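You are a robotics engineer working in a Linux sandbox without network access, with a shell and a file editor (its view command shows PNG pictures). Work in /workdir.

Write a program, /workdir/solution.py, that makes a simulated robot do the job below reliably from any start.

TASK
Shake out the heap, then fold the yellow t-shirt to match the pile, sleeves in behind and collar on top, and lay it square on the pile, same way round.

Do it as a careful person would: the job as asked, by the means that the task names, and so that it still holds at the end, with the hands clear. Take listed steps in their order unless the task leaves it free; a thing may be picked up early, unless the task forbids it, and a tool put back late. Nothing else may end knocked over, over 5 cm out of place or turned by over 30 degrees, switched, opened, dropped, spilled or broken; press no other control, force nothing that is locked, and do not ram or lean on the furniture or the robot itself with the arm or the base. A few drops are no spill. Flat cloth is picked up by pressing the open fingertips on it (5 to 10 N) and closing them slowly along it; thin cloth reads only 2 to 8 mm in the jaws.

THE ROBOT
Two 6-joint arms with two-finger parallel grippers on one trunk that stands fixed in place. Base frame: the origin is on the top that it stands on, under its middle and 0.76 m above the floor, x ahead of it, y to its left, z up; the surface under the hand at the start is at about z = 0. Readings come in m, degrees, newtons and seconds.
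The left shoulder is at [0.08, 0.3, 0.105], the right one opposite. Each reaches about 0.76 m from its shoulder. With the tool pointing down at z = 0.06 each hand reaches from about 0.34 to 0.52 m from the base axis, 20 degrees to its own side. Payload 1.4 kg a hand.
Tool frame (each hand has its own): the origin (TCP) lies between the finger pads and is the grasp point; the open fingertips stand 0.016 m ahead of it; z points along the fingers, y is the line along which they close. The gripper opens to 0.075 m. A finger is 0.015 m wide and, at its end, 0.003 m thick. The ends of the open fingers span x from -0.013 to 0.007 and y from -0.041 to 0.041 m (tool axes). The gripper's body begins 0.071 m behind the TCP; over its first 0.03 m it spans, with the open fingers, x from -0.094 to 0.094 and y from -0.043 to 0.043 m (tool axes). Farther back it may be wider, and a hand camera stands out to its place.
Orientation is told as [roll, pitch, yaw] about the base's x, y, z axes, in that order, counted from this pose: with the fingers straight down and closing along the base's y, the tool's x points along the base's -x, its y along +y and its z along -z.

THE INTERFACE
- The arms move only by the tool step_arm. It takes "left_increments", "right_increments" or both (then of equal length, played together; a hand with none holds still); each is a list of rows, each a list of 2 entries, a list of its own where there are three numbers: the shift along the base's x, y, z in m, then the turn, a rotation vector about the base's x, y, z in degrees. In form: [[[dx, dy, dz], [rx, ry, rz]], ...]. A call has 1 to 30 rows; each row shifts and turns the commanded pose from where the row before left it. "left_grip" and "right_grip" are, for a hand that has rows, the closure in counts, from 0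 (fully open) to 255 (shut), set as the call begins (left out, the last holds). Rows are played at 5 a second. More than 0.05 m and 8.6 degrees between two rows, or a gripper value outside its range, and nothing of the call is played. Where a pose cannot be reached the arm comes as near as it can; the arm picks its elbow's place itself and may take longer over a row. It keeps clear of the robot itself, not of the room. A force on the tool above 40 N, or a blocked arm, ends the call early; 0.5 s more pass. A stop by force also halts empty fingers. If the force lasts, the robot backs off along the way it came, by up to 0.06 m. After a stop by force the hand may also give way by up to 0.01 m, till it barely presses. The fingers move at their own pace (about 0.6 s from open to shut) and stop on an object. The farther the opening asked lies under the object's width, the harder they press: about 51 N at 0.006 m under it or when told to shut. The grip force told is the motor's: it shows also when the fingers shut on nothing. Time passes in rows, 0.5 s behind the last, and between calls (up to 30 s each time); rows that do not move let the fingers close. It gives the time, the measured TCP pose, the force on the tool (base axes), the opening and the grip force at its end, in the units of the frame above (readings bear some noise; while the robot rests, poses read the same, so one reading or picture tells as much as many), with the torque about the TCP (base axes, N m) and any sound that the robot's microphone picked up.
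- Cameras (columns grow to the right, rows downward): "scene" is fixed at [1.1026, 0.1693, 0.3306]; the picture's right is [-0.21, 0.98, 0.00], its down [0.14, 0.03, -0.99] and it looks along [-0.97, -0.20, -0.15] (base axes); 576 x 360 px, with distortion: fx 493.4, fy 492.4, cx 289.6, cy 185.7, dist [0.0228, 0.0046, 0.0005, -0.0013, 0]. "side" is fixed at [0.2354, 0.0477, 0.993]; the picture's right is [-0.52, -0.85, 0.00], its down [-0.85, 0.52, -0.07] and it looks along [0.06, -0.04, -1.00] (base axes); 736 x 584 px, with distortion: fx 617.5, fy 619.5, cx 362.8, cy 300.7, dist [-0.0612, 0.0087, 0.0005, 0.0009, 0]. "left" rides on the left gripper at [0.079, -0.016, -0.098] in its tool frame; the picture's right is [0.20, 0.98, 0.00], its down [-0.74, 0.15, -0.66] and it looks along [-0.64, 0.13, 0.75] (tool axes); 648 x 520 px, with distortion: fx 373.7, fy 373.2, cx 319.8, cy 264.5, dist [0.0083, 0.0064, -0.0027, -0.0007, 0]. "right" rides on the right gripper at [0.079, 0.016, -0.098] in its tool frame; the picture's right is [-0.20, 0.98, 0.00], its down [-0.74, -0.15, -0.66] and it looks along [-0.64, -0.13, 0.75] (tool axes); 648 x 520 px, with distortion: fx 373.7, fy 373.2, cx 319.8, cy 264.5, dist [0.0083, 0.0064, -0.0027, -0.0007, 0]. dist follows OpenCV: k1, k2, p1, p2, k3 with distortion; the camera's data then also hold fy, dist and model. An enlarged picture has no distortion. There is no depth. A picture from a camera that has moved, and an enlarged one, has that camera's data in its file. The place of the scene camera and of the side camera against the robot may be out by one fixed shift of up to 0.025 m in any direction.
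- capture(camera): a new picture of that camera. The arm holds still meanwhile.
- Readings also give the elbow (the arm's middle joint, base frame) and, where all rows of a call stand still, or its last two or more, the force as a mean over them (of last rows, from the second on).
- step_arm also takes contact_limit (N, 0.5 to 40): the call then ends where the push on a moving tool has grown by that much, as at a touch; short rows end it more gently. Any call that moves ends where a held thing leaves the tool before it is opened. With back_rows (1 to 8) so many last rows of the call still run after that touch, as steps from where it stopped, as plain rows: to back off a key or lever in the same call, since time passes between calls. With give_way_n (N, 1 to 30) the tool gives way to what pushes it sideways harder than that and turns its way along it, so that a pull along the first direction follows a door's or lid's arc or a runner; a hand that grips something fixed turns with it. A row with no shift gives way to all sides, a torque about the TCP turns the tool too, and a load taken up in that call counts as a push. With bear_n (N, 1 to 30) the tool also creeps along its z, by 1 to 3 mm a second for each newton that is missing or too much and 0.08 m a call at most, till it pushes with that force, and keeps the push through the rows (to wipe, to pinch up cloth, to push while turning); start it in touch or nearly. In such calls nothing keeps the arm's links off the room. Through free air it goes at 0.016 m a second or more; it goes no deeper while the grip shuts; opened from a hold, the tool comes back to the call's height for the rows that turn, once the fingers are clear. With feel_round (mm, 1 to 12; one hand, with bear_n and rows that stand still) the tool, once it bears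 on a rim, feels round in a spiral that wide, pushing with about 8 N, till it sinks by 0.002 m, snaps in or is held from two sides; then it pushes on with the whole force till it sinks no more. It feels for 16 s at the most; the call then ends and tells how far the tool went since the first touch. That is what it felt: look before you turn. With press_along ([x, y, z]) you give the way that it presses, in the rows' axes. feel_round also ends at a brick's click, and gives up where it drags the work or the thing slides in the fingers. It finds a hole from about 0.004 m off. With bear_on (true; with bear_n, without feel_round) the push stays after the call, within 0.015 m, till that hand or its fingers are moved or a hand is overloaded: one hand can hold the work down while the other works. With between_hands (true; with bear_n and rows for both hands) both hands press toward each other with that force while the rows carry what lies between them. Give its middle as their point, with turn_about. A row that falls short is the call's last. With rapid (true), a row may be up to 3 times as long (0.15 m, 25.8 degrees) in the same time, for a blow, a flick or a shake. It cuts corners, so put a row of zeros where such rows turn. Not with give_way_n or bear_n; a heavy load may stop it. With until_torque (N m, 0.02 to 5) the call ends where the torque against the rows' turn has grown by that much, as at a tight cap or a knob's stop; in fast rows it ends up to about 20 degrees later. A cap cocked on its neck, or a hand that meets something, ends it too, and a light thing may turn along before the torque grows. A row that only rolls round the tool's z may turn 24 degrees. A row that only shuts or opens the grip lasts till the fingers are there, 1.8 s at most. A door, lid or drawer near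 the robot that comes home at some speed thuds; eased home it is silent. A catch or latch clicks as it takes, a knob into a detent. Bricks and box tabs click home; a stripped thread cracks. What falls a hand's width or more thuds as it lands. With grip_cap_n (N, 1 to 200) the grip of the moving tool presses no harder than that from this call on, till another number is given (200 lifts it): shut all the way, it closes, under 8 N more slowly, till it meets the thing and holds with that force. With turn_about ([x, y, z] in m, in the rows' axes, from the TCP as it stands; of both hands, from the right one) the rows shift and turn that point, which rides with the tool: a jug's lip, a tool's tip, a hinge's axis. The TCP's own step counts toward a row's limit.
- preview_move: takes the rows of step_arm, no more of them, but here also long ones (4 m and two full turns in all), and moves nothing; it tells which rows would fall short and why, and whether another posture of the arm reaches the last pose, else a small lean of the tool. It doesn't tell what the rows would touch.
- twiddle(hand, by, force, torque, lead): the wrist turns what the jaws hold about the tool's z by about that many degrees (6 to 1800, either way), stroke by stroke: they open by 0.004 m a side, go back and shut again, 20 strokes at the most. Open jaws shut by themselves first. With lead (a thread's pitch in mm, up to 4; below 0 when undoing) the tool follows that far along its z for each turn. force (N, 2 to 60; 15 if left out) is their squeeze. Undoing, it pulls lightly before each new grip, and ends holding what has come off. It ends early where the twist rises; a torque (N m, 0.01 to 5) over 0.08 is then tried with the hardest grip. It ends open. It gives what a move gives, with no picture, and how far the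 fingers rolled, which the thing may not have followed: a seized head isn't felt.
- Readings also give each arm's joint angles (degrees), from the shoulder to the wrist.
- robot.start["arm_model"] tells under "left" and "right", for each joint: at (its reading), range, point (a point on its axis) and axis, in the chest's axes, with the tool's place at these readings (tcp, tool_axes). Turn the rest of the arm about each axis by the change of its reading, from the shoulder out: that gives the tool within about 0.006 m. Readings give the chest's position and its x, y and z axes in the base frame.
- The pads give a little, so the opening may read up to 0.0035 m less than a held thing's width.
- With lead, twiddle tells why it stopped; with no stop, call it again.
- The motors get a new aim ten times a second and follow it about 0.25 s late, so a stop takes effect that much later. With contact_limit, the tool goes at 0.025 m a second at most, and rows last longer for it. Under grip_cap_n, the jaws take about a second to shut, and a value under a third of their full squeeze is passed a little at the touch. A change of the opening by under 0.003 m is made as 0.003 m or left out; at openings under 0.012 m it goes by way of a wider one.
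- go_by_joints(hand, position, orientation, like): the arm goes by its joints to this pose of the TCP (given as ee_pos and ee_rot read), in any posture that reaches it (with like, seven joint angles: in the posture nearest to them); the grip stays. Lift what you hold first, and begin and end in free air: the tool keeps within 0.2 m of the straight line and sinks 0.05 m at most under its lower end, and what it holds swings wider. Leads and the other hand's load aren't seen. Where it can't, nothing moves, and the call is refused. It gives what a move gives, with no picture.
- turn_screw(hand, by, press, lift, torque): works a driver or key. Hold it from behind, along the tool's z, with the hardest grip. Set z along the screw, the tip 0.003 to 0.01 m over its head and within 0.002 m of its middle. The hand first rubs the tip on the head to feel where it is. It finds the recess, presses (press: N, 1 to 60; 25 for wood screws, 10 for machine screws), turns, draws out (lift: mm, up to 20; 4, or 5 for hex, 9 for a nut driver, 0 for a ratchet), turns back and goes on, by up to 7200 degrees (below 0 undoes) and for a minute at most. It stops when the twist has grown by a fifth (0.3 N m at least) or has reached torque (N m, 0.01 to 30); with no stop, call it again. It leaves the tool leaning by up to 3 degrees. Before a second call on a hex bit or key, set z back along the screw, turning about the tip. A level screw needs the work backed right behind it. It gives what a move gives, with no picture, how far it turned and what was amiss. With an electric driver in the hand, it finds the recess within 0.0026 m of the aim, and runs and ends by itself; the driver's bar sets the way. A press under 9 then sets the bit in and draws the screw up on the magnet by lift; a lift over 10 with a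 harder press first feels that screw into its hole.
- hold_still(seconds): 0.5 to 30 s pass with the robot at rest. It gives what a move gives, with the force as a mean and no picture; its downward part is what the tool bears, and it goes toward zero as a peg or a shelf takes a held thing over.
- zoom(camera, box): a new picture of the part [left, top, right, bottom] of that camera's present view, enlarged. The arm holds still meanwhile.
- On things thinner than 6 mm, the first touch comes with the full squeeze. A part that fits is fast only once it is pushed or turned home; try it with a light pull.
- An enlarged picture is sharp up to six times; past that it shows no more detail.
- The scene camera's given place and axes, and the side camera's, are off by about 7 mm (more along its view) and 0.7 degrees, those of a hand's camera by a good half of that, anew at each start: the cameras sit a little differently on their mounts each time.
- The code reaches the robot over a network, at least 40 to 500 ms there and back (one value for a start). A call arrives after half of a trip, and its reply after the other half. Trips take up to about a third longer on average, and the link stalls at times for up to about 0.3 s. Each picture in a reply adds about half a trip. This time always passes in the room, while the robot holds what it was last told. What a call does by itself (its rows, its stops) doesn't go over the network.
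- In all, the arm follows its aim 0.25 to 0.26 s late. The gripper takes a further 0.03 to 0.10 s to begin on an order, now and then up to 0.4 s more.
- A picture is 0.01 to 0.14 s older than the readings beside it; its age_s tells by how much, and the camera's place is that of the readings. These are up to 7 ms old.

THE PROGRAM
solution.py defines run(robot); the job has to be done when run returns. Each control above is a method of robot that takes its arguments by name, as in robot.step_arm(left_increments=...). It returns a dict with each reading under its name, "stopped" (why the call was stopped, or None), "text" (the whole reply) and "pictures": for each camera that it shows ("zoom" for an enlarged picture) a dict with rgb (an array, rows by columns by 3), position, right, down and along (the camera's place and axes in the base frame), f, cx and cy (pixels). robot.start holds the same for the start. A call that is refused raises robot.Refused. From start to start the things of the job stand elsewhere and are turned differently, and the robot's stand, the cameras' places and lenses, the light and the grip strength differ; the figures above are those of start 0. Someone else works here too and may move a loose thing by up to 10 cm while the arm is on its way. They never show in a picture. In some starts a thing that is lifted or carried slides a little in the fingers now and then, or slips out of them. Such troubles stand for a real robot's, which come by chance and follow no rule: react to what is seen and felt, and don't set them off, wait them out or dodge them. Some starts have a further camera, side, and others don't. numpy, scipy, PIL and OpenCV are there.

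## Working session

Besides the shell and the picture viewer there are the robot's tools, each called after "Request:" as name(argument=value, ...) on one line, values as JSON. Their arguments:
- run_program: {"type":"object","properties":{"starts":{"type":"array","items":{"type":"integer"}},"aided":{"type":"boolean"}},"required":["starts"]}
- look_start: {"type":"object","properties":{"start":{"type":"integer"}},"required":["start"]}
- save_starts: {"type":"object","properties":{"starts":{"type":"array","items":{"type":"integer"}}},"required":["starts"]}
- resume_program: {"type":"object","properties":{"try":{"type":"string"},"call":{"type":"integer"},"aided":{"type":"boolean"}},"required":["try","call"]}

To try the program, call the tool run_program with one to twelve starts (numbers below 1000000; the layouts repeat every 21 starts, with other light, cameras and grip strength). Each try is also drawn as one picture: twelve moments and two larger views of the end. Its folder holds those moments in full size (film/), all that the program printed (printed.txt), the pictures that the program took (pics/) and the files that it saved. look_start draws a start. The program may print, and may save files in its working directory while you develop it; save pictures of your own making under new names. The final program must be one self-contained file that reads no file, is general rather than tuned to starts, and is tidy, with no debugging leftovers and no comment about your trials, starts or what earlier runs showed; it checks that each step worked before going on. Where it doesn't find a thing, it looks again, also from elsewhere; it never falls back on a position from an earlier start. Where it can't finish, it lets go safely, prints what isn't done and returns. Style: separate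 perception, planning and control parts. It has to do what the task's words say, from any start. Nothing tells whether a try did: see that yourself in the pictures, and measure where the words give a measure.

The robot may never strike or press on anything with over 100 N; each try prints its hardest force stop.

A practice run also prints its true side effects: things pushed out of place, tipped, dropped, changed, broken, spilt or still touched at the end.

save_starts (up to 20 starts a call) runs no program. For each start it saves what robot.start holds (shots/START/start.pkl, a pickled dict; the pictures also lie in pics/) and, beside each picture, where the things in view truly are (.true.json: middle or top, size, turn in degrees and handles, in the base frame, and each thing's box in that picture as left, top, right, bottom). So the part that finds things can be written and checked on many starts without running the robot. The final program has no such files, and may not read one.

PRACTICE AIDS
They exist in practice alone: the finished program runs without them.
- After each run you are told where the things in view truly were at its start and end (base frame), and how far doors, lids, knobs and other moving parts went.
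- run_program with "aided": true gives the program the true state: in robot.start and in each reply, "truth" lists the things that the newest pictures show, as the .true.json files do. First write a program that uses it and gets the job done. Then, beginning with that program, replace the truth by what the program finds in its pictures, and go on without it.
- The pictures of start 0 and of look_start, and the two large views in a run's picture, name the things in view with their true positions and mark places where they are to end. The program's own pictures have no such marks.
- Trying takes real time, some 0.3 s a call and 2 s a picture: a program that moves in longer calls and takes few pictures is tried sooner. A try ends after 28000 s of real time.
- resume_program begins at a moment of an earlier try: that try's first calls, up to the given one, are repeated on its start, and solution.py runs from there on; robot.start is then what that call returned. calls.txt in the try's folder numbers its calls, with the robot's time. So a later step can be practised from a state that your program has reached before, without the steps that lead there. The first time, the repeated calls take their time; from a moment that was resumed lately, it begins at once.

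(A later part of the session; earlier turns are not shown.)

```bash
cd /workdir/dev; cat src/c_planning.py
```

```text
# ======================================================================================
# Planning
# ======================================================================================
# A waypoint is (x, y, z, heading, tilt, roll) of the fingertips. A leg is one hand's waypoints from
# its grip to where it lets go; a path is a leg in small steps, with two more before it and after it.

# One pinch with one or both hands and what follows it. shake: the cloth is shaken at the paths' top;
# rides: the paths belong to the cloth, and go along if it is found a little off; z: where its edges end.
Move = namedtuple("Move", "paths opening shake rides z")

GRIP, RELEASE = 2, -3                       # where a path takes the cloth and where it lets go
HOVER, ARM_GAP, FEASIBLE = 0.05, 0.03, 9
LAY_X = 0.15
SHOULDER_RUN = 0.09
HEM_TURN, HEM_SLACK, END_TILT = 0, -0.004, -15
TUCK_LIFT, HALF_LIFT, HALF_BACK, HALF_TRAVEL, HALF_SLACK, CREASE = 0.17, 0.225, 0.16, 0.08, -0.003, 0.218
TUCK_ONWARD = 0.025
DRAG_LIFT, DRAG_LEAN, TRAIL = 0.09, 25, 0.065


def way(xy, z, heading, tilt=0.0, roll=0.0):
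    return vec(xy[0], xy[1], z, heading, tilt, roll)


def pointing(xy, z, toward, lean, heading):
    """The waypoint of a tool with this heading that is then leant toward a direction."""
    rot = about(2, toward) @ about(1, -lean) @ about(2, heading - toward)
    yaw, pitch, roll = Rotation.from_matrix(rot).as_euler("ZYX", degrees=True)
    return way(xy, z, heading + wrap(yaw - heading), -pitch, roll)


def pose_of(waypoint):
    return Pose(waypoint[:3], attitude(*waypoint[3:]))


def raised(waypoint, by):
    return waypoint + vec(0, 0, by, 0, 0, 0)


def backed(hand, waypoint, up):
    """The waypoint raised, and moved away from the arm's foot if it is close to it."""
    out = max(up - HOVER, 0) * np.clip((0.26 - norm(waypoint[:2] - BASE[hand])) / 0.1, 0, 1)
    return waypoint + way(out * unit(bearing(hand, waypoint)), up, 0)


def heading_for(hand, place, heading):
    """The same heading, counted so that the wrist reaches it without passing its stop."""
    return bearing(hand, place) + wrap(heading - bearing(hand, place))


def level_grip(hand, place, heading, slack, z=0.0):
    """The waypoint that sets both fingertips on a place with about this heading, and its cost."""
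    turn, tilt = np.meshgrid(np.arange(-slack, slack + 1, 5), np.arange(-40, 41, 2))
    heading = heading_for(hand, place, heading) + turn
    rot = attitude(heading, tilt)
    cost = (np.abs(tilt) + 1.2 * np.abs(turn) + 0.1 * np.abs(heading - bearing(hand, place))
            + 25 * sum(strain(hand, at(place, z + up), rot) for up in (0, 0.03)))
    best = np.unravel_index(cost.argmin(), cost.shape)
    return way(place, z, heading[best], tilt[best]), cost[best]


def paced(legs, step):
    """The hands' legs, filled in so that no step is longer than this or turns by much."""
    legs = np.array(list(legs.values()))
    paths = [legs[:, 0]]
    for start, end in zip(legs.swapaxes(0, 1), legs.swapaxes(0, 1)[1:]):
        count = math.ceil(max(norm((end - start)[:, :3]).max() / step, norm((end - start)[:, 3:]).max() / 8, 0.1))
        paths += list(np.linspace(start, end, count + 1)[1:])
    return np.stack(paths, 1)


def trouble(hands, paths, room):
    """For each moment of the hands' paths, how badly the arms are strained, or in each other's or the pile's way."""
    total, arms = 0, []
    for hand, path in zip(hands, paths):
        tip, rot = path[..., :3], attitude(*np.moveaxis(path[..., 3:], -1, 0))
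        arms.append(balls(hand, tip, rot))
        stretched = np.interp(tip[..., 2], (0.02, 0.08), (44, 28)) - joints_for(hand, tip, rot)[0][..., 2]
        gripper, radii = arms[-1][..., -len(ARM_BALLS[-1]):, :], BALL_RADII[-len(ARM_BALLS[-1]):]
        on_pile = np.minimum(0.015 - sample(room.pile, gripper[..., :2]), PILE_TOP - gripper[..., 2]) + radii
        total = (total + strain(hand, tip, rot) ** 2 + np.maximum(stretched / 2, 0) ** 2
                 + (np.maximum(200 * on_pile, 0) ** 2).sum(-1))
    if len(arms) == 2:
        gaps = norm(arms[0][..., None, :] - arms[1][..., None, :, :]) - BALL_RADII[:, None] - BALL_RADII
        total = total + (np.maximum(300 * (ARM_GAP - gaps), 0) ** 2
                         + np.maximum(60 * (2 * ARM_GAP - gaps), 0) ** 2).sum((-1, -2))
    return total


def suited(legs, step, room, slack=8):
    """Paths along the legs, with the tools turned and leant as little as keeps them out of trouble, and
    what that costs. The fingertips stay level at the grip, and turn there by about the slack at most."""
    wished = np.array([[backed(hand, path[0], 0.13), backed(hand, path[0], HOVER), *path,
                        backed(hand, path[-1], 0.04), backed(hand, path[-1], 0.11)]
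                       for hand, path in zip(legs, paced(legs, step))])
    hands, count = wished.shape[:2]
    weights = np.tile((0.03, 0.02, 0.02), (count, 1))
    weights[GRIP] = 1.5 / slack, 0.03, 2
    probes = np.vstack([np.zeros(3 * hands), 0.05 * np.eye(3 * hands)]).reshape(-1, hands, 1, 3).swapaxes(0, 1)

    def changed(turns):
        return np.concatenate([np.zeros_like(turns), turns], -1)

    def cost(x):
        turns = x.reshape(hands, count, 3)
        troubles = trouble(legs, wished[:, None] + changed(turns[:, None] + probes), room)
        slope = (troubles[1:] - troubles[0]).reshape(hands, 3, count).swapaxes(1, 2) / 0.05
        bend = np.diff(turns, axis=1)
        return (troubles[0].sum() + ((weights * turns) ** 2).sum() + 0.02 * (bend ** 2).sum(),
                (slope + 2 * weights ** 2 * turns - 0.04 * np.diff(bend, axis=1, prepend=0, append=0)).ravel())

    size = hands * count * 3
    best = optimize.minimize(cost, np.zeros(size), jac=True, method="L-BFGS-B", bounds=[(-80, 80)] * size,
                             options={"maxiter": 80, "ftol": 1e-4})
    paths = wished + changed(best.x.reshape(hands, count, 3))
    return dict(zip(legs, paths)), best.fun / count + math.sqrt(trouble(legs, paths, room).max())


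def best_paths(options, step, room, slack=8):
    """The paths for the best of some (cost, legs), or None if the arms can follow none of them."""
    best = (math.inf, None)
    for cost, legs in sorted(options, key=lambda option: option[0]):
        if cost < best[0]:
            paths, effort = suited(legs, step, room, slack)
            if effort < FEASIBLE and cost + effort < best[0]:
                best = (cost + effort, paths)
    return best[1]


def viewpoint(hand, target):
    """A pose from which the hand's camera looks as steeply as it can at a point, between the fingers."""
    heading, spin, slant = (g.ravel() for g in np.meshgrid(np.arange(0, 360, 10), np.arange(-180, 180, 15),
                                                           np.arange(0, 51, 5)))
    rots = about(2, heading) @ about(1, -slant) @ about(2, spin) @ attitude(0, -CAMERA_SLANT)
    sight = rots @ about(1, -CAMERA_SLANT) @ vec(0, 0, 1)
    tips = target - 0.43 * sight - rots @ CAMERA
    q = joints_for(hand, tips, rots)[0]
    cost = (slant + 25 * strain(hand, tips, rots, 0.2) + 0.05 * np.abs(q - LOOK_JOINTS[hand]).sum(1)
            + 1000 * np.maximum(0.22 - tips[:, 2], 0))
    return Pose(tips[cost.argmin()], rots[cost.argmin()]), cost.min()


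def awkward(hand, places, farthest=0.56):
    """How badly a hand gets at places on the table: too near its foot or the post, or too far."""
    reach = norm(places - BASE[hand])
    return ((np.maximum(0.2 - reach, 0) / 0.02) ** 2 + (np.maximum(reach - farthest, 0) / 0.06) ** 2
            + (np.maximum(0.18 - norm(places - POST), 0) / 0.02) ** 2)


def roomiest(room, footprint, wished, handled):
    """The frame near the wished one in which a footprint lies best on the free table, with the
    places that the hands must get at (hand, u, t) clear of the pile and well in reach."""
    best = (math.inf, wished)
    shifts = np.stack(np.meshgrid(np.arange(-0.06, 0.061, 0.01), np.arange(-0.16, 0.161, 0.01)), -1).reshape(-1, 2)
    for turn in range(-30, 31, 3):
        frame = Frame(wished.origin, wished.angle + turn)
        cost = 10 * room.hazard(frame.world(footprint) + shifts[:, None]).mean(1)
        cost += (turn / 45) ** 2 + ((shifts / (0.08, 0.2)) ** 2).sum(1)
        for hand, *place in handled:
            places = frame.world(place) + shifts
            cost += awkward(hand, places) + room.cramped(places)
        if cost.min() < best[0]:
            best = (cost.min(), Frame(frame.origin + shifts[cost.argmin()], frame.angle))
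    return best[1]


def bite(scene, place, heading, opening, room=None):
    """The place nearest to this one where both open fingertips stand on the cloth, and on the room's
    free table if that is given."""
    places = place + (np.moveaxis(np.indices((61, 61)), 0, -1).reshape(-1, 2) - 30) * CELL
    depth = np.minimum(*(sample(scene.depth, places + side * opening / 2 * unit(heading + 90)) for side in (1, -1)))
    cost = norm(places - place) + 5 * np.maximum(0.01 - depth, 0)
    return places[(cost + (~room.free(places) if room else 0)).argmin()]


def plan_draw(scene, room, favoured):
    """Lifts the shirt by a corner and draws it out across the table, which bares its shoulders."""
    strip = filling([(0, -0.06), (0.1, -0.08), (0.47, -0.08), (0.47, 0.09), (0.1, 0.09), (0, 0.03)], 0.02)
    lay = roomiest(room, strip, Frame((0.32, -0.235), 90), [("right", 0, 0), ("right", 0.1, 0.06), ("left", 0.37, 0.06)])
    middle, top, near, end = lay.world([(0.3, 0), (0.46, 0), (0.05, 0), (0, 0)])
    options = []
    for corner in corners_of(scene):
        along, across = sorted(corner.edges, key=lambda e: abs(wrap(e - angle_of(scene.centre - corner.place))))
        place = corner.place + 0.015 * unit(along) + 0.022 * unit(across)
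        if not room.free(place[None])[0]:
            continue
        for hand, turn in (("right", 0), ("left", 180)):
            grip, cost = level_grip(hand, place, along + turn, 40)
            heading = heading_for(hand, end, lay.angle + turn)
            leg = [grip, raised(grip, 0.025), way((place + middle) / 2, 0.3, (grip[3] + heading) / 2)]
            leg += [pointing(xy, highest(hand, xy, z), bearing(hand, xy), 84, heading) for xy, z in ((middle, 0.55), (top, 0.5))]
            leg += [way(near, 0.07, heading), way(end, 0.015, heading)]
            merit = corner.merit + (place - scene.centre) @ favoured - cost / 150 - 0.2 * (hand == "left")
            options.append((-10 * merit, {hand: leg}))
    paths = best_paths(options, 0.049, room, 20)
    return paths and Move(paths, 0.04, False, False, CLOTH_Z)


def shoulder_edges(scene, collar):
    """A place on each shoulder's edge."""
    return [border_place(scene, collar.frame.world((0, side * 0.05)), side * collar.frame.axes[1], SHOULDER_RUN)
            for side in (1, -1)]


def end_edges(scene, room):
    """Places near the two ends of the shirt's near edge, where its sleeves lie once it is drawn out."""
    border = scene.border[room.free(scene.border)]
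    return [border_place(scene, border[(border @ (-0.7, side)).argmax()], vec(-0.5, -side), 0.035) for side in (1, -1)]


def hem_edges(hem):
    return list(hem.frame.world([(0, HEM_HALF), (0, -HEM_HALF)]))


def plan_shake(scene, room, edges, by_hem=False):
    """Lifts the shirt by two places of its top edge or its hem, shakes it out and draws it onto the
    table toward the robot. None if the hands cannot both get at those places."""
    edges = sorted(edges, key=lambda edge: -edge[1])
    across = angle_of(edges[0] - edges[1]) - 90
    opening, turn, slack = (0.034, HEM_TURN, HEM_SLACK) if by_hem else (0.04, 0, 0.01)
    grips = {}
    for hand, edge in zip(HANDS, edges):
        heading = level_grip(hand, edge, across - SIDE[hand] * turn, 60)[0][3]
        grips[hand] = level_grip(hand, bite(scene, edge, heading, opening, room), heading, 10)[0]
    half = (norm(grips["left"][:2] - grips["right"][:2]) - slack) / 2
    if half < 0.098 or not room.free([grip[:2] for grip in grips.values()]).all():
        return None
    if by_hem:
        depth, footprint, later = 0.012, (SHIRT_LENGTH, 0) - BODY_FILLING[::3] * (1, 1.2), (0.4, 0.085)
    else:
        depth = 0.014 + np.interp(half, *np.array(TOP_EDGE + SLEEVE[1:3]).T[::-1])
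        footprint, later = BODY_FILLING[::3] * (1, 1.2), (0.42, 0.13)
    handled = [(hand, u, SIDE[hand] * t) for hand in HANDS for u, t in ((depth, half), later)]
    lay = roomiest(room, footprint, Frame((LAY_X, 0), 0), handled)
    hanging = SHIRT_LENGTH - depth + 0.025

    def station(choose, radius):
        return min(np.arange(0.1, 0.65, 0.005), key=lambda u: abs(
            choose(norm(lay.world((u, SIDE[hand] * half)) - BASE[hand]) for hand in HANDS) - radius))

    aloft = station(min, 0.37)
    far = station(max, SHOULDER[0] + math.sqrt((FULL_REACH - 0.015) ** 2 - (hanging - SHOULDER[1]) ** 2))
    stations = ((aloft - 0.03, 0.25, 35), (aloft, 0.5, 84), (far, hanging, 84), (depth + 0.13, 0.13, 6),
                (depth + 0.025, 0.065, END_TILT), (depth, 0.014, END_TILT))
    legs = {hand: [grip, raised(grip, 0.025)]
            + [pointing(lay.world((u, SIDE[hand] * half)), z, lay.angle, lean if lean > 10 or turn < 40 else 15, lay.angle - SIDE[hand] * turn)
               for u, z, lean in stations] for hand, grip in grips.items()}
    paths = best_paths([(0, legs)], 0.047, room, 20)
    return paths and Move(paths, opening, True, False, CLOTH_Z)


def plan_tuck(scene, room, laid, sides):
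    """Takes the shirt on the line of one side's fold, lifts it till that side hangs, and lays it down
    again with the side behind the body. Gives the move and where the collar will be, or None."""
    frame, heading = laid.frame, wrap(2 * laid.frame.angle) / 2
    ends = vec(0.045, laid.length - 0.028)
    lines = strip_half(ends) - 0.006

    def cost(side, onward):
        later = ([(u, -side * t) for u, t in zip(ends, lines)] if len(sides) > 1 else []) + [(CREASE, 0.075), (CREASE, -0.075)]
        now = frame.world(np.c_[ends, side * lines])
        return (3 * room.cramped(now).sum() + room.cramped(now + side * onward * frame.axes[1]).sum()
                + room.cramped(frame.world(later + vec(0, side * onward))).sum() + (onward / 0.04) ** 2)

    for side, onward in sorted(itertools.product(sides, (TUCK_ONWARD, 0.045, 0.07)), key=lambda choice: cost(*choice))[:3]:
        places = [bite(scene, frame.world((u, side * line)), heading, 0.034) for u, line in zip(ends, lines)]
        if not room.free(places).all():
            continue
        options, outward = [], side * frame.axes[1]
        for hands in (HANDS, HANDS[::-1]):
            legs = {}
            for hand, place in zip(hands, places):
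                grip = level_grip(hand, place, heading, 15)[0]
                legs[hand] = [grip, raised(grip, 0.025)] + [
                    pointing(place + t * outward, z, angle_of(-outward), lean, heading)
                    for t, z, lean in ((-0.125, TUCK_LIFT, 10), (-0.1, 0.68 * TUCK_LIFT, 20),
                                       (onward - 0.045, 0.05, 20), (onward, 0.014, 20))]
            options.append((0, legs))
        paths = best_paths(options, 0.03, room)
        if paths:
            return Move(paths, 0.034, False, True, STRIP_Z), frame.origin + onward * outward
    return None


def plan_halving(scene, room, laid):
    """Takes the strip at both ends of the crease, lifts it and lays the collar's half on the other."""
    frame = laid.frame
    edges = sorted((frame.world((CREASE, side * extent(scene.points, frame, side, [CREASE])[0])) for side in (1, -1)),
                   key=lambda edge: -edge[1])
    across = angle_of(edges[0] - edges[1]) - 90
    places = [bite(scene, edge, across + 90, 0.04) for edge in edges]
    if not room.free(places).all():
        return None
    legs = {}
    for hand, place in zip(HANDS, places):
        heading = across - 90 * SIDE[hand]
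        grip, taut = way(place, 0.003, heading, 30), place + HALF_SLACK / 2 * unit(heading)
        legs[hand] = [grip, raised(grip, 0.025)] + [
            way(taut + u * frame.axes[0], z, heading, 30, lean * math.sin(math.radians(frame.angle + 180 - heading)))
            for u, z, lean in ((-HALF_BACK, HALF_LIFT, 0), (0.035 - HALF_BACK, 0.7 * HALF_LIFT, 10),
                               (HALF_TRAVEL - 0.065, 0.06, 20), (HALF_TRAVEL, 0.02, 20))]
    paths = best_paths([(0, legs)], 0.03, room)
    return paths and Move(paths, 0.04, False, True, FOLDED_Z)


def trailed(arm, tracks):
    """How far a folded shirt has turned at each point of tracks along which it is pulled by a point;
    arm leads from its middle to that point. Also how far it was pushed rather than pulled."""
    steps, angle = np.diff(tracks, axis=-2), math.atan2(arm[1], arm[0])
    turns, pushed = [np.zeros(len(tracks))], 0
    for dx, dy in np.moveaxis(steps, 0, -1):
        c, s = np.cos(angle + turns[-1]), np.sin(angle + turns[-1])
        turns.append(turns[-1] + norm(arm) * (c * dy - s * dx) / (TRAIL ** 2 + norm(arm) ** 2))
        pushed = pushed + np.maximum(0.25 * np.hypot(dx, dy) - c * dx - s * dy, 0)
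    return np.degrees(np.stack(turns, -1)), pushed


def best_track(room, package, goal, hand, place):
    """The curve along which a hand best pulls the folded shirt by a place toward the goal: its cost,
    its points and the shirt's turn at each."""
    corners = np.array(list(itertools.product((-0.11, 0.11), (-0.09, 0.09))))
    arms = package.world(corners) - place
    end = goal.world(package.local(place))
    s = np.linspace(0, 1, 21)[:, None]
    blend = np.hstack([3 * s * (1 - s) ** 2, 3 * s ** 2 * (1 - s), s ** 3])

    def judged(controls):
        tracks = place + blend @ controls
        turns, pushed = trailed(place - package.origin, tracks)
        outline = tracks[:, :, None] + arms @ np.swapaxes(about(2, turns)[..., :2, :2], -1, -2)
        cost = (norm(outline[:, -1] - goal.world(corners)).mean(1) / 0.004 + pushed / 0.004
                + 6 * norm(np.diff(tracks, axis=1)).sum(1) + 3 * awkward(hand, tracks).max(1)
                + np.maximum(-sample(room.edge, outline) / 0.02, 0).max((1, 2)) ** 2
                + sum(np.maximum(0.1 - norm(outline - foot), 0).max((1, 2)) / 0.01 for foot in (*BASE.values(), POST)))
        return cost, tracks, turns

    chance = np.random.default_rng(0)
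    mean = np.outer((1 / 3, 2 / 3, 1), end - place).ravel()
    cover = np.diag(np.repeat((0.5, 0.5, 0.1), 2) ** 2) * (0.05 + norm(end - place)) ** 2
    for _ in range(14):
        controls = chance.multivariate_normal(mean, cover, 400)
        cost, tracks, turns = judged(controls.reshape(-1, 3, 2))
        elite = controls[cost.argsort()[:30]]
        mean, cover = elite.mean(0), 0.8 * np.cov(elite.T) + 0.3 * cover
    return cost.min(), tracks[cost.argmin()], turns[cost.argmin()]


def plan_drag(scene, room, package, pile):
    """Pulls the folded shirt by a corner onto the pile, or further into place on it."""
    frame, on_pile = package.frame, scene.z > PILE_TOP
    goal = Frame(pile.world((FOLDED_LENGTH / 2, 0)), pile.angle)
    floor, options = PILE_TOP * on_pile, []
    for end, side in itertools.product((1, -1), repeat=2):
        corner = vec(end * (package.length / 2 - (0.02 if end > 0 else 0.05)), side * (package.width / 2 - 0.02))
        inward = angle_of(frame.origin - frame.world(corner))
        places = bite(scene, frame.world(corner), inward + 90, 0.04) + np.arange(0, 0.04, 0.005)[:, None] * unit(inward)
        if on_pile:
            borne = (np.abs(goal.local(places - 0.02 * unit(inward))) < (0.1, 0.078)).all(1)
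        else:
            borne = room.free(places)
        if not borne.any():
            continue
        place = places[borne.argmax()]
        for hand in HANDS:
            if awkward(hand, np.array([place, goal.world(frame.local(place))])).max() > 4:
                continue
            cost, track, turns = best_track(room, frame, goal, hand, place)
            gone = np.r_[0, np.cumsum(norm(np.diff(track, axis=0)))]
            lift = PILE_TOP + 0.035 if on_pile else DRAG_LIFT
            heights = np.minimum.reduce([floor + 0.03 + 1.5 * gone, PILE_TOP + 0.02 + 0.7 * (gone[-1] - gone), gone * 0 + lift])
            keep = np.unique(np.searchsorted(gone, np.linspace(0, gone[-1], math.ceil(gone[-1] / 0.027) + 1)[1:] - 1e-9))
            for turn in (90, -90):
                grip, strained = level_grip(hand, place, inward + turn, 30, floor + 0.006)
                leg = [grip, raised(grip, 0.02)] + [
                    pointing(track[k], heights[k], inward + turns[k], DRAG_LEAN * min(gone[k] / 0.08, 1), grip[3] + turns[k]) for k in keep]
                options.append((cost + (end < 0) + borne.argmax() / 2 + strained / 50, {hand: leg}))
    paths = best_paths(options, 0.04, room, 20)
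    return paths and Move(paths, 0.04, False, False, PILE_TOP + FOLDED_Z)
```

```bash
cd /workdir/dev; cat src/d_control.py src/e_job.py src/z_hooks.py; cat v.py story.py
```

```text
# ======================================================================================
# Control
# ======================================================================================

STILL = [[0, 0, 0], [0, 0, 0]]
PINCH_FORCE, EMPTY = 6, 0.0008
STROKE = (0.03, 0, -0.07)


class Unfinished(Exception):
    """The job cannot be carried on."""


class Arms:
    """Moves the two arms and keeps their latest readings."""

    def __init__(self, robot):
        self.robot, self.reading = robot, robot.start

    def pose(self, hand):
        rot = Rotation.from_euler("xyz", self.reading[hand + "_ee_rot"], degrees=True).as_matrix() @ DOWN
        return Pose(np.array(self.reading[hand + "_ee_pos"]) + rot @ TIP, rot)

    def opening(self, hand):
        return self.reading[hand + "_grip_width"]

    def holding(self, hands):
        return all(self.opening(hand) > EMPTY for hand in hands)

    def step(self, rows, opening=None, **options):
        """Plays rows for one hand or both; False if something stopped them."""
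        if opening is not None:
            options.update({hand + "_grip": round(255 * (1 - opening / 0.075)) for hand in rows})
        for first in range(0, len(next(iter(rows.values()))), 30):
            self.reading = self.robot.step_arm(**{hand + "_increments": rows[hand][first:first + 30]
                                                  for hand in rows}, **options)
            if self.reading["stopped"]:
                return False
        return True

    def play(self, paths, opening=None, rapid=False, pause=0):
        """Goes through poses, one row for each unless the step to it is too long for that."""
        longest, widest = (0.11, 22) if rapid else (0.049, 8.4)
        rows = {hand: [STILL] * pause for hand in paths}
        here = {hand: self.pose(hand) for hand in paths}
        for poses in zip(*paths.values()):
            steps = {}
            for hand, pose in zip(paths, poses):
                steps[hand] = (pose.tip - pose.rot @ TIP - here[hand].tip + here[hand].rot @ TIP,
                               Rotation.from_matrix(pose.rot @ here[hand].rot.T).as_rotvec(degrees=True))
                here[hand] = pose
            count = max(1, *(math.ceil(max(norm(d) / longest, norm(w) / widest)) for d, w in steps.values()))
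            for hand, (d, w) in steps.items():
                rows[hand] += [[(d / count).tolist(), (w / count).tolist()]] * count
        return self.step(rows, opening, **({"rapid": True} if rapid else {}))

    def travel(self, goals, opening=None):
        """Goes briskly through free air to each hand's poses in turn, with the joints turning evenly."""
        paths = {hand: [] for hand in goals}
        here = {hand: self.pose(hand) for hand in goals}
        for poses in zip(*goals.values()):
            ends = {hand: (joints_for(hand, *here[hand])[0], joints_for(hand, *pose)[0])
                    for hand, pose in zip(goals, poses)}
            count = max(math.ceil(max(np.abs(b - a).max() / 15, norm(pose.tip - here[hand].tip) / 0.07))
                        for (hand, (a, b)), pose in zip(ends.items(), poses))
            for (hand, (a, b)), pose in zip(ends.items(), poses):
                lowest = min(here[hand].tip[2], pose.tip[2], 0.13)
                for q in np.linspace(a, b, count + 1)[1:-1]:
                    tip, rot = links(hand, q)[-1]
                    paths[hand].append(leant(hand, at(tip, max(tip[2], lowest)), rot))
                paths[hand].append(pose)
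                here[hand] = pose
        return self.play(paths, opening, rapid=True)

    def park(self):
        """Raises both hands, shut, to where their cameras look down on the table."""
        goals = {hand: [links(hand, LOOK_JOINTS[hand])[-1]] for hand in HANDS}
        for _ in range(2):
            away = {hand: poses for hand, poses in goals.items()
                    if norm(self.pose(hand).tip - poses[0].tip) > 0.03 or self.opening(hand) > 0.005}
            if away:
                self.travel(away, 0.0)

    def arrived(self, poses, within):
        return all(norm(self.pose(hand).tip - pose.tip) < within for hand, pose in poses.items())

    def hover(self, paths, opening):
        """Brings the open fingers over the paths' grips; False if they do not get there."""
        goals = {hand: [leant(hand, *pose_of(w)) for w in path[:GRIP]] for hand, path in paths.items()}
        over = {hand: poses[-1] for hand, poses in goals.items()}
        self.travel(goals, opening)
        if not self.arrived(over, 0.03):
            self.play({hand: [pose] for hand, pose in over.items()})
        return self.arrived(over, 0.03)

    def pinch(self, grips):
        """Presses the fingertips on the cloth and closes them along it; False if a hand is empty then."""
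        near = {hand: pose_of(raised(grip, 0.014)) for hand, grip in grips.items()}
        for _ in range(2):
            self.play({hand: [pose] for hand, pose in near.items()})
            if all(norm((self.pose(hand).tip - pose.tip)[:2]) < 0.005 for hand, pose in near.items()):
                break
        press = dict(bear_n=PINCH_FORCE, press_along=[0, 0, -1])
        self.step({hand: [STILL] * 4 for hand in grips}, **press)
        self.step({hand: [STILL] * 3 for hand in grips}, 0.0, **press)
        return self.holding(grips)

    def carry(self, paths):
        """Carries the cloth through waypoints for as long as either hand has it; False if a hand
        loses it or does not arrive."""
        paths = {hand: [leant(hand, *pose_of(w)) for w in path] for hand, path in paths.items()}
        for _ in range(3):
            self.play(paths)
            if self.arrived({hand: path[-1] for hand, path in paths.items()}, 0.02):
                return self.holding(paths)
            if not any(self.holding([hand]) for hand in paths):
                break
            gaps = sum(norm([pose.tip for pose in path] - self.pose(hand).tip) for hand, path in paths.items())
            paths = {hand: path[gaps.argmin():] for hand, path in paths.items()}
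        return False

    def shake(self, hands):
        stroke = vec(*STROKE)
        rows = [[stroke.tolist(), [0, 0, 0]], STILL, [(-stroke).tolist(), [0, 0, 0]], STILL] * 2
        return self.step({hand: rows for hand in hands}, rapid=True) and self.holding(hands)

    def release(self, ways):
        """Opens the fingers a little and draws them out of the cloth. Each hand's waypoints tell the
        way, as from the first of them."""
        self.play({hand: [leant(hand, self.pose(hand).tip + w[:3] - out[0, :3], attitude(*w[3:])) for w in out[1:]]
                   for hand, out in ways.items()}, 0.026, pause=3)


class Eyes:
    """Takes the pictures and keeps what they have taught about the room and the fixed camera."""

    def __init__(self, robot, arms):
        self.robot, self.arms = robot, arms
        self.fixed = ["side"] if "side" in robot.start["pictures"] else []
        self.shift = np.zeros(2)
        self.shirt_place = vec(0.3, 0)
        self.room = Room()

    def view(self, camera):
        picture = self.robot.capture(camera=camera)["pictures"][camera]
        bodies = []
        for hand in HANDS:
            bodies += finger_bodies(self.arms.pose(hand), self.arms.opening(hand))
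            if hand != camera:
                bodies += arm_bodies(hand, self.arms.pose(hand))
        return View(camera, picture, bodies, self.shift if camera == "side" else (0, 0))

    def look(self, z=CLOTH_Z, survey=False):
        """The table as it is now, with the hands out of the way, for cloth at this height."""
        self.arms.park()
        views = [self.view(camera) for camera in self.fixed]
        scene = Scene(views, self.shirt_place, z)
        if survey or not scene.whole():
            views = views + [self.view(hand) for hand in HANDS]
            if not survey:
                align(views, self.shirt_place, z)
            wider = Scene(views, self.shirt_place, z)
            if z < PILE_TOP:
                self.room.learn(wider)
            scene = scene if scene.whole() else wider
        if scene.shirt is None:
            raise Unfinished("the yellow t-shirt is not to be seen")
        if z < PILE_TOP:
            self.room.learn(scene)
        self.shirt_place = scene.centre
        return scene

    def find_pile(self, scene):
        """The frame of the pile's top shirt, from a hand's camera over it if the scene does not show it well."""
        pile = find_pile(scene) if len(scene.views) == len(self.fixed) else None
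        for attempt in range(3):
            if pile is not None and pile.sure and pile.seen > 0.7 and pile.misfit < 0.005:
                return pile.frame
            target = self.room.pile_place() if pile is None else pile.frame.world((FOLDED_LENGTH / 2, 0))
            if target is None:
                target = Frame((0.1, 0), (40, -40, 0)[attempt]).world((0.45, 0))
            poses = {hand: viewpoint(hand, at(target, PILE_TOP)) for hand in HANDS}
            hand = min(HANDS, key=lambda hand: poses[hand][1])
            self.arms.park()
            self.arms.travel({hand: [poses[hand][0]]}, 0.075)
            views = [self.view(hand)]
            self.arms.step({hand: [STILL] * 3}, 0.0)
            pile = find_pile(Scene(views + [self.view(hand)], self.shirt_place))
        raise Unfinished("the pile is not to be seen")

    def offsets(self, scene, places):
        """Where each hovering hand's camera finds the cloth, from where the scene has it; None if
        the cloth there is no longer as it was."""
        found = {hand: offset_seen(scene, self.view(hand), place) for hand, place in places.items()}
        if any(misfit > 0.006 or norm(offset) > 0.045 for offset, misfit in found.values()):
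            return None
        offsets = {hand: offset for hand, (offset, _) in found.items()}
        if scene.views[0].name == "side":
            self.shift = self.shift + 0.5 * np.clip(np.mean(list(offsets.values()), 0), -0.02, 0.02)
        return offsets


# ======================================================================================
# The job
# ======================================================================================

SPREAD_TRIES, FOLD_TRIES, DRAG_TRIES = 10, 1, 3


class Job:
    def __init__(self, robot):
        self.arms = Arms(robot)
        self.eyes = Eyes(robot, self.arms)
        self.room = self.eyes.room
        self.scene = None

    def perform(self, move):
        """Carries out a move and looks at what came of it; False if the cloth was not taken."""
        taken = self.handle(move)
        if taken:
            ends = np.mean([path[RELEASE, :2] for path in move.paths.values()], 0)
            self.eyes.shirt_place = (self.eyes.shirt_place + ends) / 2
        self.scene = self.eyes.look(move.z if taken else self.scene.z)
        return taken

    def handle(self, move):
        arms, hands = self.arms, list(move.paths)
        if not arms.hover(move.paths, move.opening):
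            return False
        offsets = self.eyes.offsets(self.scene, {hand: path[GRIP, :2] for hand, path in move.paths.items()})
        if offsets is None:
            return False
        grips = {hand: path[GRIP] + way(offsets[hand], 0, 0) for hand, path in move.paths.items()}
        if not arms.pinch(grips):
            missed = {hand: grips[hand] + way(0.008 * inward_at(self.scene, move.paths[hand][GRIP, :2]), 0, 0)
                      for hand in hands if not arms.holding([hand])}
            arms.play({hand: [pose_of(raised(grip, 0.03))] for hand, grip in missed.items()}, move.opening, pause=2)
            arms.pinch(missed)
        if not arms.holding(hands):
            arms.release({hand: path[GRIP::-1] for hand, path in move.paths.items()})
            return False
        paths = {}
        for hand, path in move.paths.items():
            sag = np.clip(arms.pose(hand).tip[2] - grips[hand][2] - 0.006, -0.005, 0.01)
            paths[hand] = path[GRIP + 1:RELEASE + 1] + move.rides * way(offsets[hand], sag, 0)
        if move.shake:
            top = paths[hands[0]][:, 2].argmax() + 1
            if arms.carry({hand: path[:top] for hand, path in paths.items()}):
                arms.shake(hands)
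            paths = {hand: path[top:] for hand, path in paths.items()}
        arms.carry(paths)
        arms.release({hand: path[RELEASE:] for hand, path in move.paths.items()})
        return True

    def spreading_moves(self, collar, history):
        """The moves that may get the shirt flatter, most promising first, each with its name."""
        scene, room = self.scene, self.room
        hem = find_hem(scene)
        collar_shows, hem_shows = collar.merit > COLLAR_SHOWS, hem.misfit < HEM_SHOWS and scene.area > 0.075
        upturned = collar_shows and (collar.front > FRONT_SHOWS) == (abs(wrap(collar.frame.angle)) < 90)
        if hem_shows and not upturned and history[-2:] != ["hem"] * 2:
            yield "hem", plan_shake(scene, room, hem_edges(hem), by_hem=True)
        if collar_shows and history[-2:] != ["shoulders"] * 2:
            yield "shoulders", plan_shake(scene, room, shoulder_edges(scene, collar))
        if history and history[-2:] != ["ends"] * 2 and (history[-1] == "draw" or scene.area > 0.07):
            yield "ends", plan_shake(scene, room, end_edges(scene, room))
        yield "draw", plan_draw(scene, room, vec(-4, 5 if history[-1] == "draw" else -5) if history else vec(0, 0))

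    def shake_out(self):
        """Gets the shirt flat on the table, front up."""
        history = []
        for _ in range(SPREAD_TRIES):
            collar = find_collar(self.scene)
            if history and collar.merit > COLLAR_SHOWS and collar.front > FRONT_SHOWS:
                laid = find_laid(self.scene, collar)
                if laid and laid.whole > 0.94 and laid.length > 0.39:
                    return laid
            name, move = next(((name, move) for name, move in self.spreading_moves(collar, history) if move), (None, None))
            if move is None:
                break
            if self.perform(move):
                history.append(name)
        raise Unfinished("the t-shirt would not lie flat")

    def fold(self, laid):
        """Folds the sides behind and the shirt in half; False if that goes wrong."""
        for _ in range(5):
            sides = [side for side in (1, -1) if laid.wide[side] > 0.02]
            if not sides:
                break
            plan = plan_tuck(self.scene, self.room, laid, sides)
            if plan is None:
                return False
            self.perform(plan[0])
            collar = find_collar(self.scene, plan[1])
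            laid = find_laid(self.scene, collar) if collar.merit > COLLAR_SHOWS else None
            if laid is None:
                return False
        for _ in range(2):
            move = plan_halving(self.scene, self.room, laid)
            if move is None:
                return False
            if self.perform(move):
                return True
        return False

    def stack(self):
        """Gets the folded shirt square on the pile."""
        pile = self.eyes.find_pile(self.scene)
        goal = Frame(pile.world((FOLDED_LENGTH / 2, 0)), pile.angle)
        for _ in range(DRAG_TRIES):
            package = find_package(self.scene)
            if norm(package.frame.origin - goal.origin) + 0.0025 * abs(wrap(package.frame.angle - goal.angle)) < 0.016:
                return True
            move = plan_drag(self.scene, self.room, package, pile)
            if move is None:
                return False
            self.perform(move)
        find_package(self.scene)
        return False

    def do(self):
        self.scene = self.eyes.look(survey=True)
        for _ in range(FOLD_TRIES):
            if self.fold(self.shake_out()) and self.stack():
                return
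        raise Unfinished("the t-shirt does not lie neatly on the pile")


def run(robot):
    job = Job(robot)
    try:
        job.do()
    except Unfinished as reason:
        print("Not done:", reason)


# ---- development hooks (not part of the final program)
import builtins, time as _time, os as _os, pickle as _pickle, traceback as _tb
def print(*a,**k):
    with open('log.txt','a') as f: builtins.print(*a,file=f)
def _r(x,n=3):
    if isinstance(x,Frame): return (_r(x.origin),round(wrap(x.angle),1))
    if isinstance(x,np.ndarray): return np.round(x,n).tolist()
    if isinstance(x,dict): return {k:_r(v,n) for k,v in x.items()}
    if isinstance(x,(tuple,list)): return [_r(v,n) for v in x]
    if isinstance(x,(float,np.floating)): return round(float(x),4)
    return x
class _Spy:
    def __init__(s,robot): s.r=robot; s.start=robot.start; s.Refused=robot.Refused; s.n=0; s.t0=_time.time(); s.truth={}; s.t=0
    def __getattr__(s,k): return getattr(s.r,k)
    def capture(s,camera):
        r=s.r.capture(camera=camera); s.n+=1
        for t in r.get('truth') or []: s.truth[t['name']]=t
        print('[%d] pic %s'%(s.n,camera)); return r
    def step_arm(s,**k):
        l=s.r.step_arm(**k); s.n+=1; s.t=l['time_s']
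        names=[f.name for f in _tb.extract_stack()]; tag=[n for n in names if n in('park','hover','pinch','carry','shake','release','peer','stroke','push')]
        o='[%d] %-7s t=%.1f w=%.0f'%(s.n,tag[-1] if tag else '',l['time_s'],_time.time()-s.t0)
        for h in HANDS:
            if h+'_increments' in k:
                R=Rotation.from_euler('xyz',l[h+'_ee_rot'],degrees=True).as_matrix()@DOWN
                o+=' |%s%d %s %s F%s g%s'%(h[0],len(k[h+'_increments']),_r(np.array(l[h+'_ee_pos'])+R@TIP),[round(v) for v in l[h+'_ee_rot']],[round(v) for v in l[h+'_wrist_force']],l[h+'_grip_width'])
        extra=[x for x in l['text'].split('\n') if x and not x.startswith(('time_s','left_','right_','chest','left joints','right joints','stops so far'))]
        print(o.replace(', ',','),('## '+str(extra)[:400]) if extra else '',('STOPPED '+str(l['stopped'])) if l['stopped'] else ''); return l
def _watch(name,show):
    f=globals()[name]
    def g(*a,**k):
        r=f(*a,**k); print('   ',name,str(show(r,a)).replace(', ',',')); return r
    globals()[name]=g
def _mv(name):
    f=globals()[name]
    def g(*a,**k):
        t=_time.process_time(); r=f(*a,**k); m=r if r is None or isinstance(r,Move) else r[0]
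        print(('    MOVE' if m else '    none'),name[5:]+('-hem' if k.get('by_hem') else ''),'  cpu %.1f'%(_time.process_time()-t),m and str({h[0]:_r(p[[GRIP,RELEASE]],2) for h,p in m.paths.items()}).replace(', ',','))
        return r
    globals()[name]=g
for _n in list(globals()):
    if _n.startswith("plan_"): _mv(_n)
    elif _n.startswith('find_') and _n!='find_folded' or _n in('offset_seen','roomiest'): _watch(_n,lambda r,a:_r(r))
_watch('suited',lambda r,a:(list(r[0]),_r(r[1])))
_watch('best_track',lambda r,a:(a[3],_r(a[4]),_r(r[0]),_r(r[2][-1])))
_look=Eyes.look
def _look2(self,*a,**k):
    sc=_look(self,*a,**k); spy=self.robot; y=spy.truth.get('yellow t-shirt')
    print('    LOOK %d views %d area %.4f centre %s shift %s'%(spy.n,len(sc.views),sc.area,_r(sc.centre),_r(self.shift)), y and 'TRUTH c %s top %s open %s neck %s own %s'%(y['centre'],y['top_z'],y['lies_open'],y['neck'],y['own_corners']))
    im=np.zeros(MAP_SHAPE+(3,),np.uint8); best=np.zeros(MAP_SHAPE)
    for v in sc.views:
        m=np.where(v.laid(v.labels,sc.z)==UNSEEN,0,v.steepness()+(v.name=='side')); b=m>best
        im[b]=v.laid(v.rgb,sc.z,True)[b]; best[b]=m[b]
    cv2.imwrite('map_%03d.png'%spy.n,im[...,::-1]); np.savez_compressed('lab_%03d.npz'%spy.n,labels=sc.labels,z=sc.z,room=self.room.labels)
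    if spy.t>MAX_T: raise Unfinished('dev time limit')
    return sc
Eyes.look=_look2
_rel=Arms.release
def _rel2(self,hands):
    spy=self.robot
    if PRE_SIDE and 'side' in spy.start['pictures']:
        v=View('side',spy.capture('side')['pictures']['side']); cv2.imwrite('pre_%03d.png'%spy.n,v.laid(v.rgb,CLOTH_Z,True)[...,::-1])
    if PRE_SCENE: spy.capture('scene')
    return _rel(self,hands)
Arms.release=_rel2
_shk=Arms.shake
def _shk2(self,hands):
    r=_shk(self,hands)
    if PRE_SCENE: self.robot.capture('scene')
    return r
Arms.shake=_shk2
PRE_SCENE=True; PRE_SIDE=False
MAX_T=1e9
_run=run
def run(robot):
    robot.start.setdefault('pictures',{})
    key='scene' in robot.start['pictures'] and str(robot.start['left_ee_pos'])+str(robot.start['right_ee_pos'])+str(np.round(robot.start['pictures']['scene']['position'],4).tolist())
    v=VARIANTS.get(key,{}); globals().update(v); print('variant',v,_os.getcwd())
    spy=_Spy(robot)
    try: _run(spy)
    except Exception: print(_tb.format_exc())
    for cam in ('scene',): spy.capture(cam)
    print('END',_r({k:{a:b for a,b in t.items() if a!='box'} for k,t in spy.truth.items() if 'shirt' in k}))
V={}
for i,s in enumerate([2,4,5,6,10,19,0,7,11,13,17,18]):
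    V[s]=dict(MAX_T=230,HEM_TURN=[0,45,80][i%3])
    if i%2: V[s].update(HALF_LIFT=0.18,HALF_BACK=0.18,HALF_TRAVEL=0.12)
    if (i//2)%2: V[s].update(TUCK_LIFT=0.14,TUCK_ONWARD=0.012)
"""story.py RUN STARTS [W] [box] [from]: one row of maps per start, each labelled with the move that led to it"""
import sys,glob,re
from common import *
run=sys.argv[1]; starts=sys.argv[2].split(',') if sys.argv[2]!='all' else sorted([d.split('start')[1] for d in glob.glob(f'../runs/{run}_start*')],key=int)
W=int(sys.argv[3]) if len(sys.argv)>3 else 200; x0,x1,y0,y1=eval(sys.argv[4]) if len(sys.argv)>4 and sys.argv[4] else (0.08,0.68,-0.36,0.28)
sel=eval(sys.argv[5]) if len(sys.argv)>5 else slice(1,None); cols=1600//W; rows=[]
for s in starts:
    d=f'../runs/{run}_start{s}'; lab={}; last=''
    for l in open(d+'/log.txt'):
        m=re.match(r'\s+plan_(\w+) \((\[.*?\]),(None)?',l)
        if m and not m[3]: last=m[1][:5]+re.sub(r"[\[\]']",'',m[2])
        m=re.match(r'\s+MOVE (\S*)',l)
        if m: last=m[1]
        m=re.match(r'\s+LOOK (\d+)',l)
        if m: lab[int(m[1])]=last; last=''
    ims=[]
    for f in sorted(glob.glob(d+'/map_*.png'))[sel]:
        im=rd(f)[int((x0+0.1)/0.002):int((x1+0.1)/0.002),int((y0+0.7)/0.002):int((y1+0.7)/0.002)][::-1,::-1]; n=int(f[-7:-4])
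        im=cv2.resize(im,(W,int(W*im.shape[0]/im.shape[1])),interpolation=cv2.INTER_AREA if W<im.shape[1] else cv2.INTER_CUBIC); cv2.putText(im,f'{s}:{n} {lab.get(n,"")}',(2,12),0,0.45,(255,0,0),1); ims.append(im)
    if not ims: continue
    if len(sys.argv)>6: rows+=ims
    else: rows+=ims+[np.zeros_like(ims[0])]*(-len(ims)%cols)
out=sheet(rows,cols); save('m.png',out); print(out.shape)
```

```bash
cd /workdir/dev; python3 story.py 021 2,4,5,6,10,19 160 "(0.0,0.7,-0.42,0.4)" "slice(1,None)"; cp out/m.png out/m1.png; python3 story.py 021 0,7,11,13,17,18 160 "(0.0,0.7,-0.5,0.32)" "slice(1,None)"; cp out/m.png out/m2.png
```

```text
(810, 1600, 3)
(945, 1600, 3)
```

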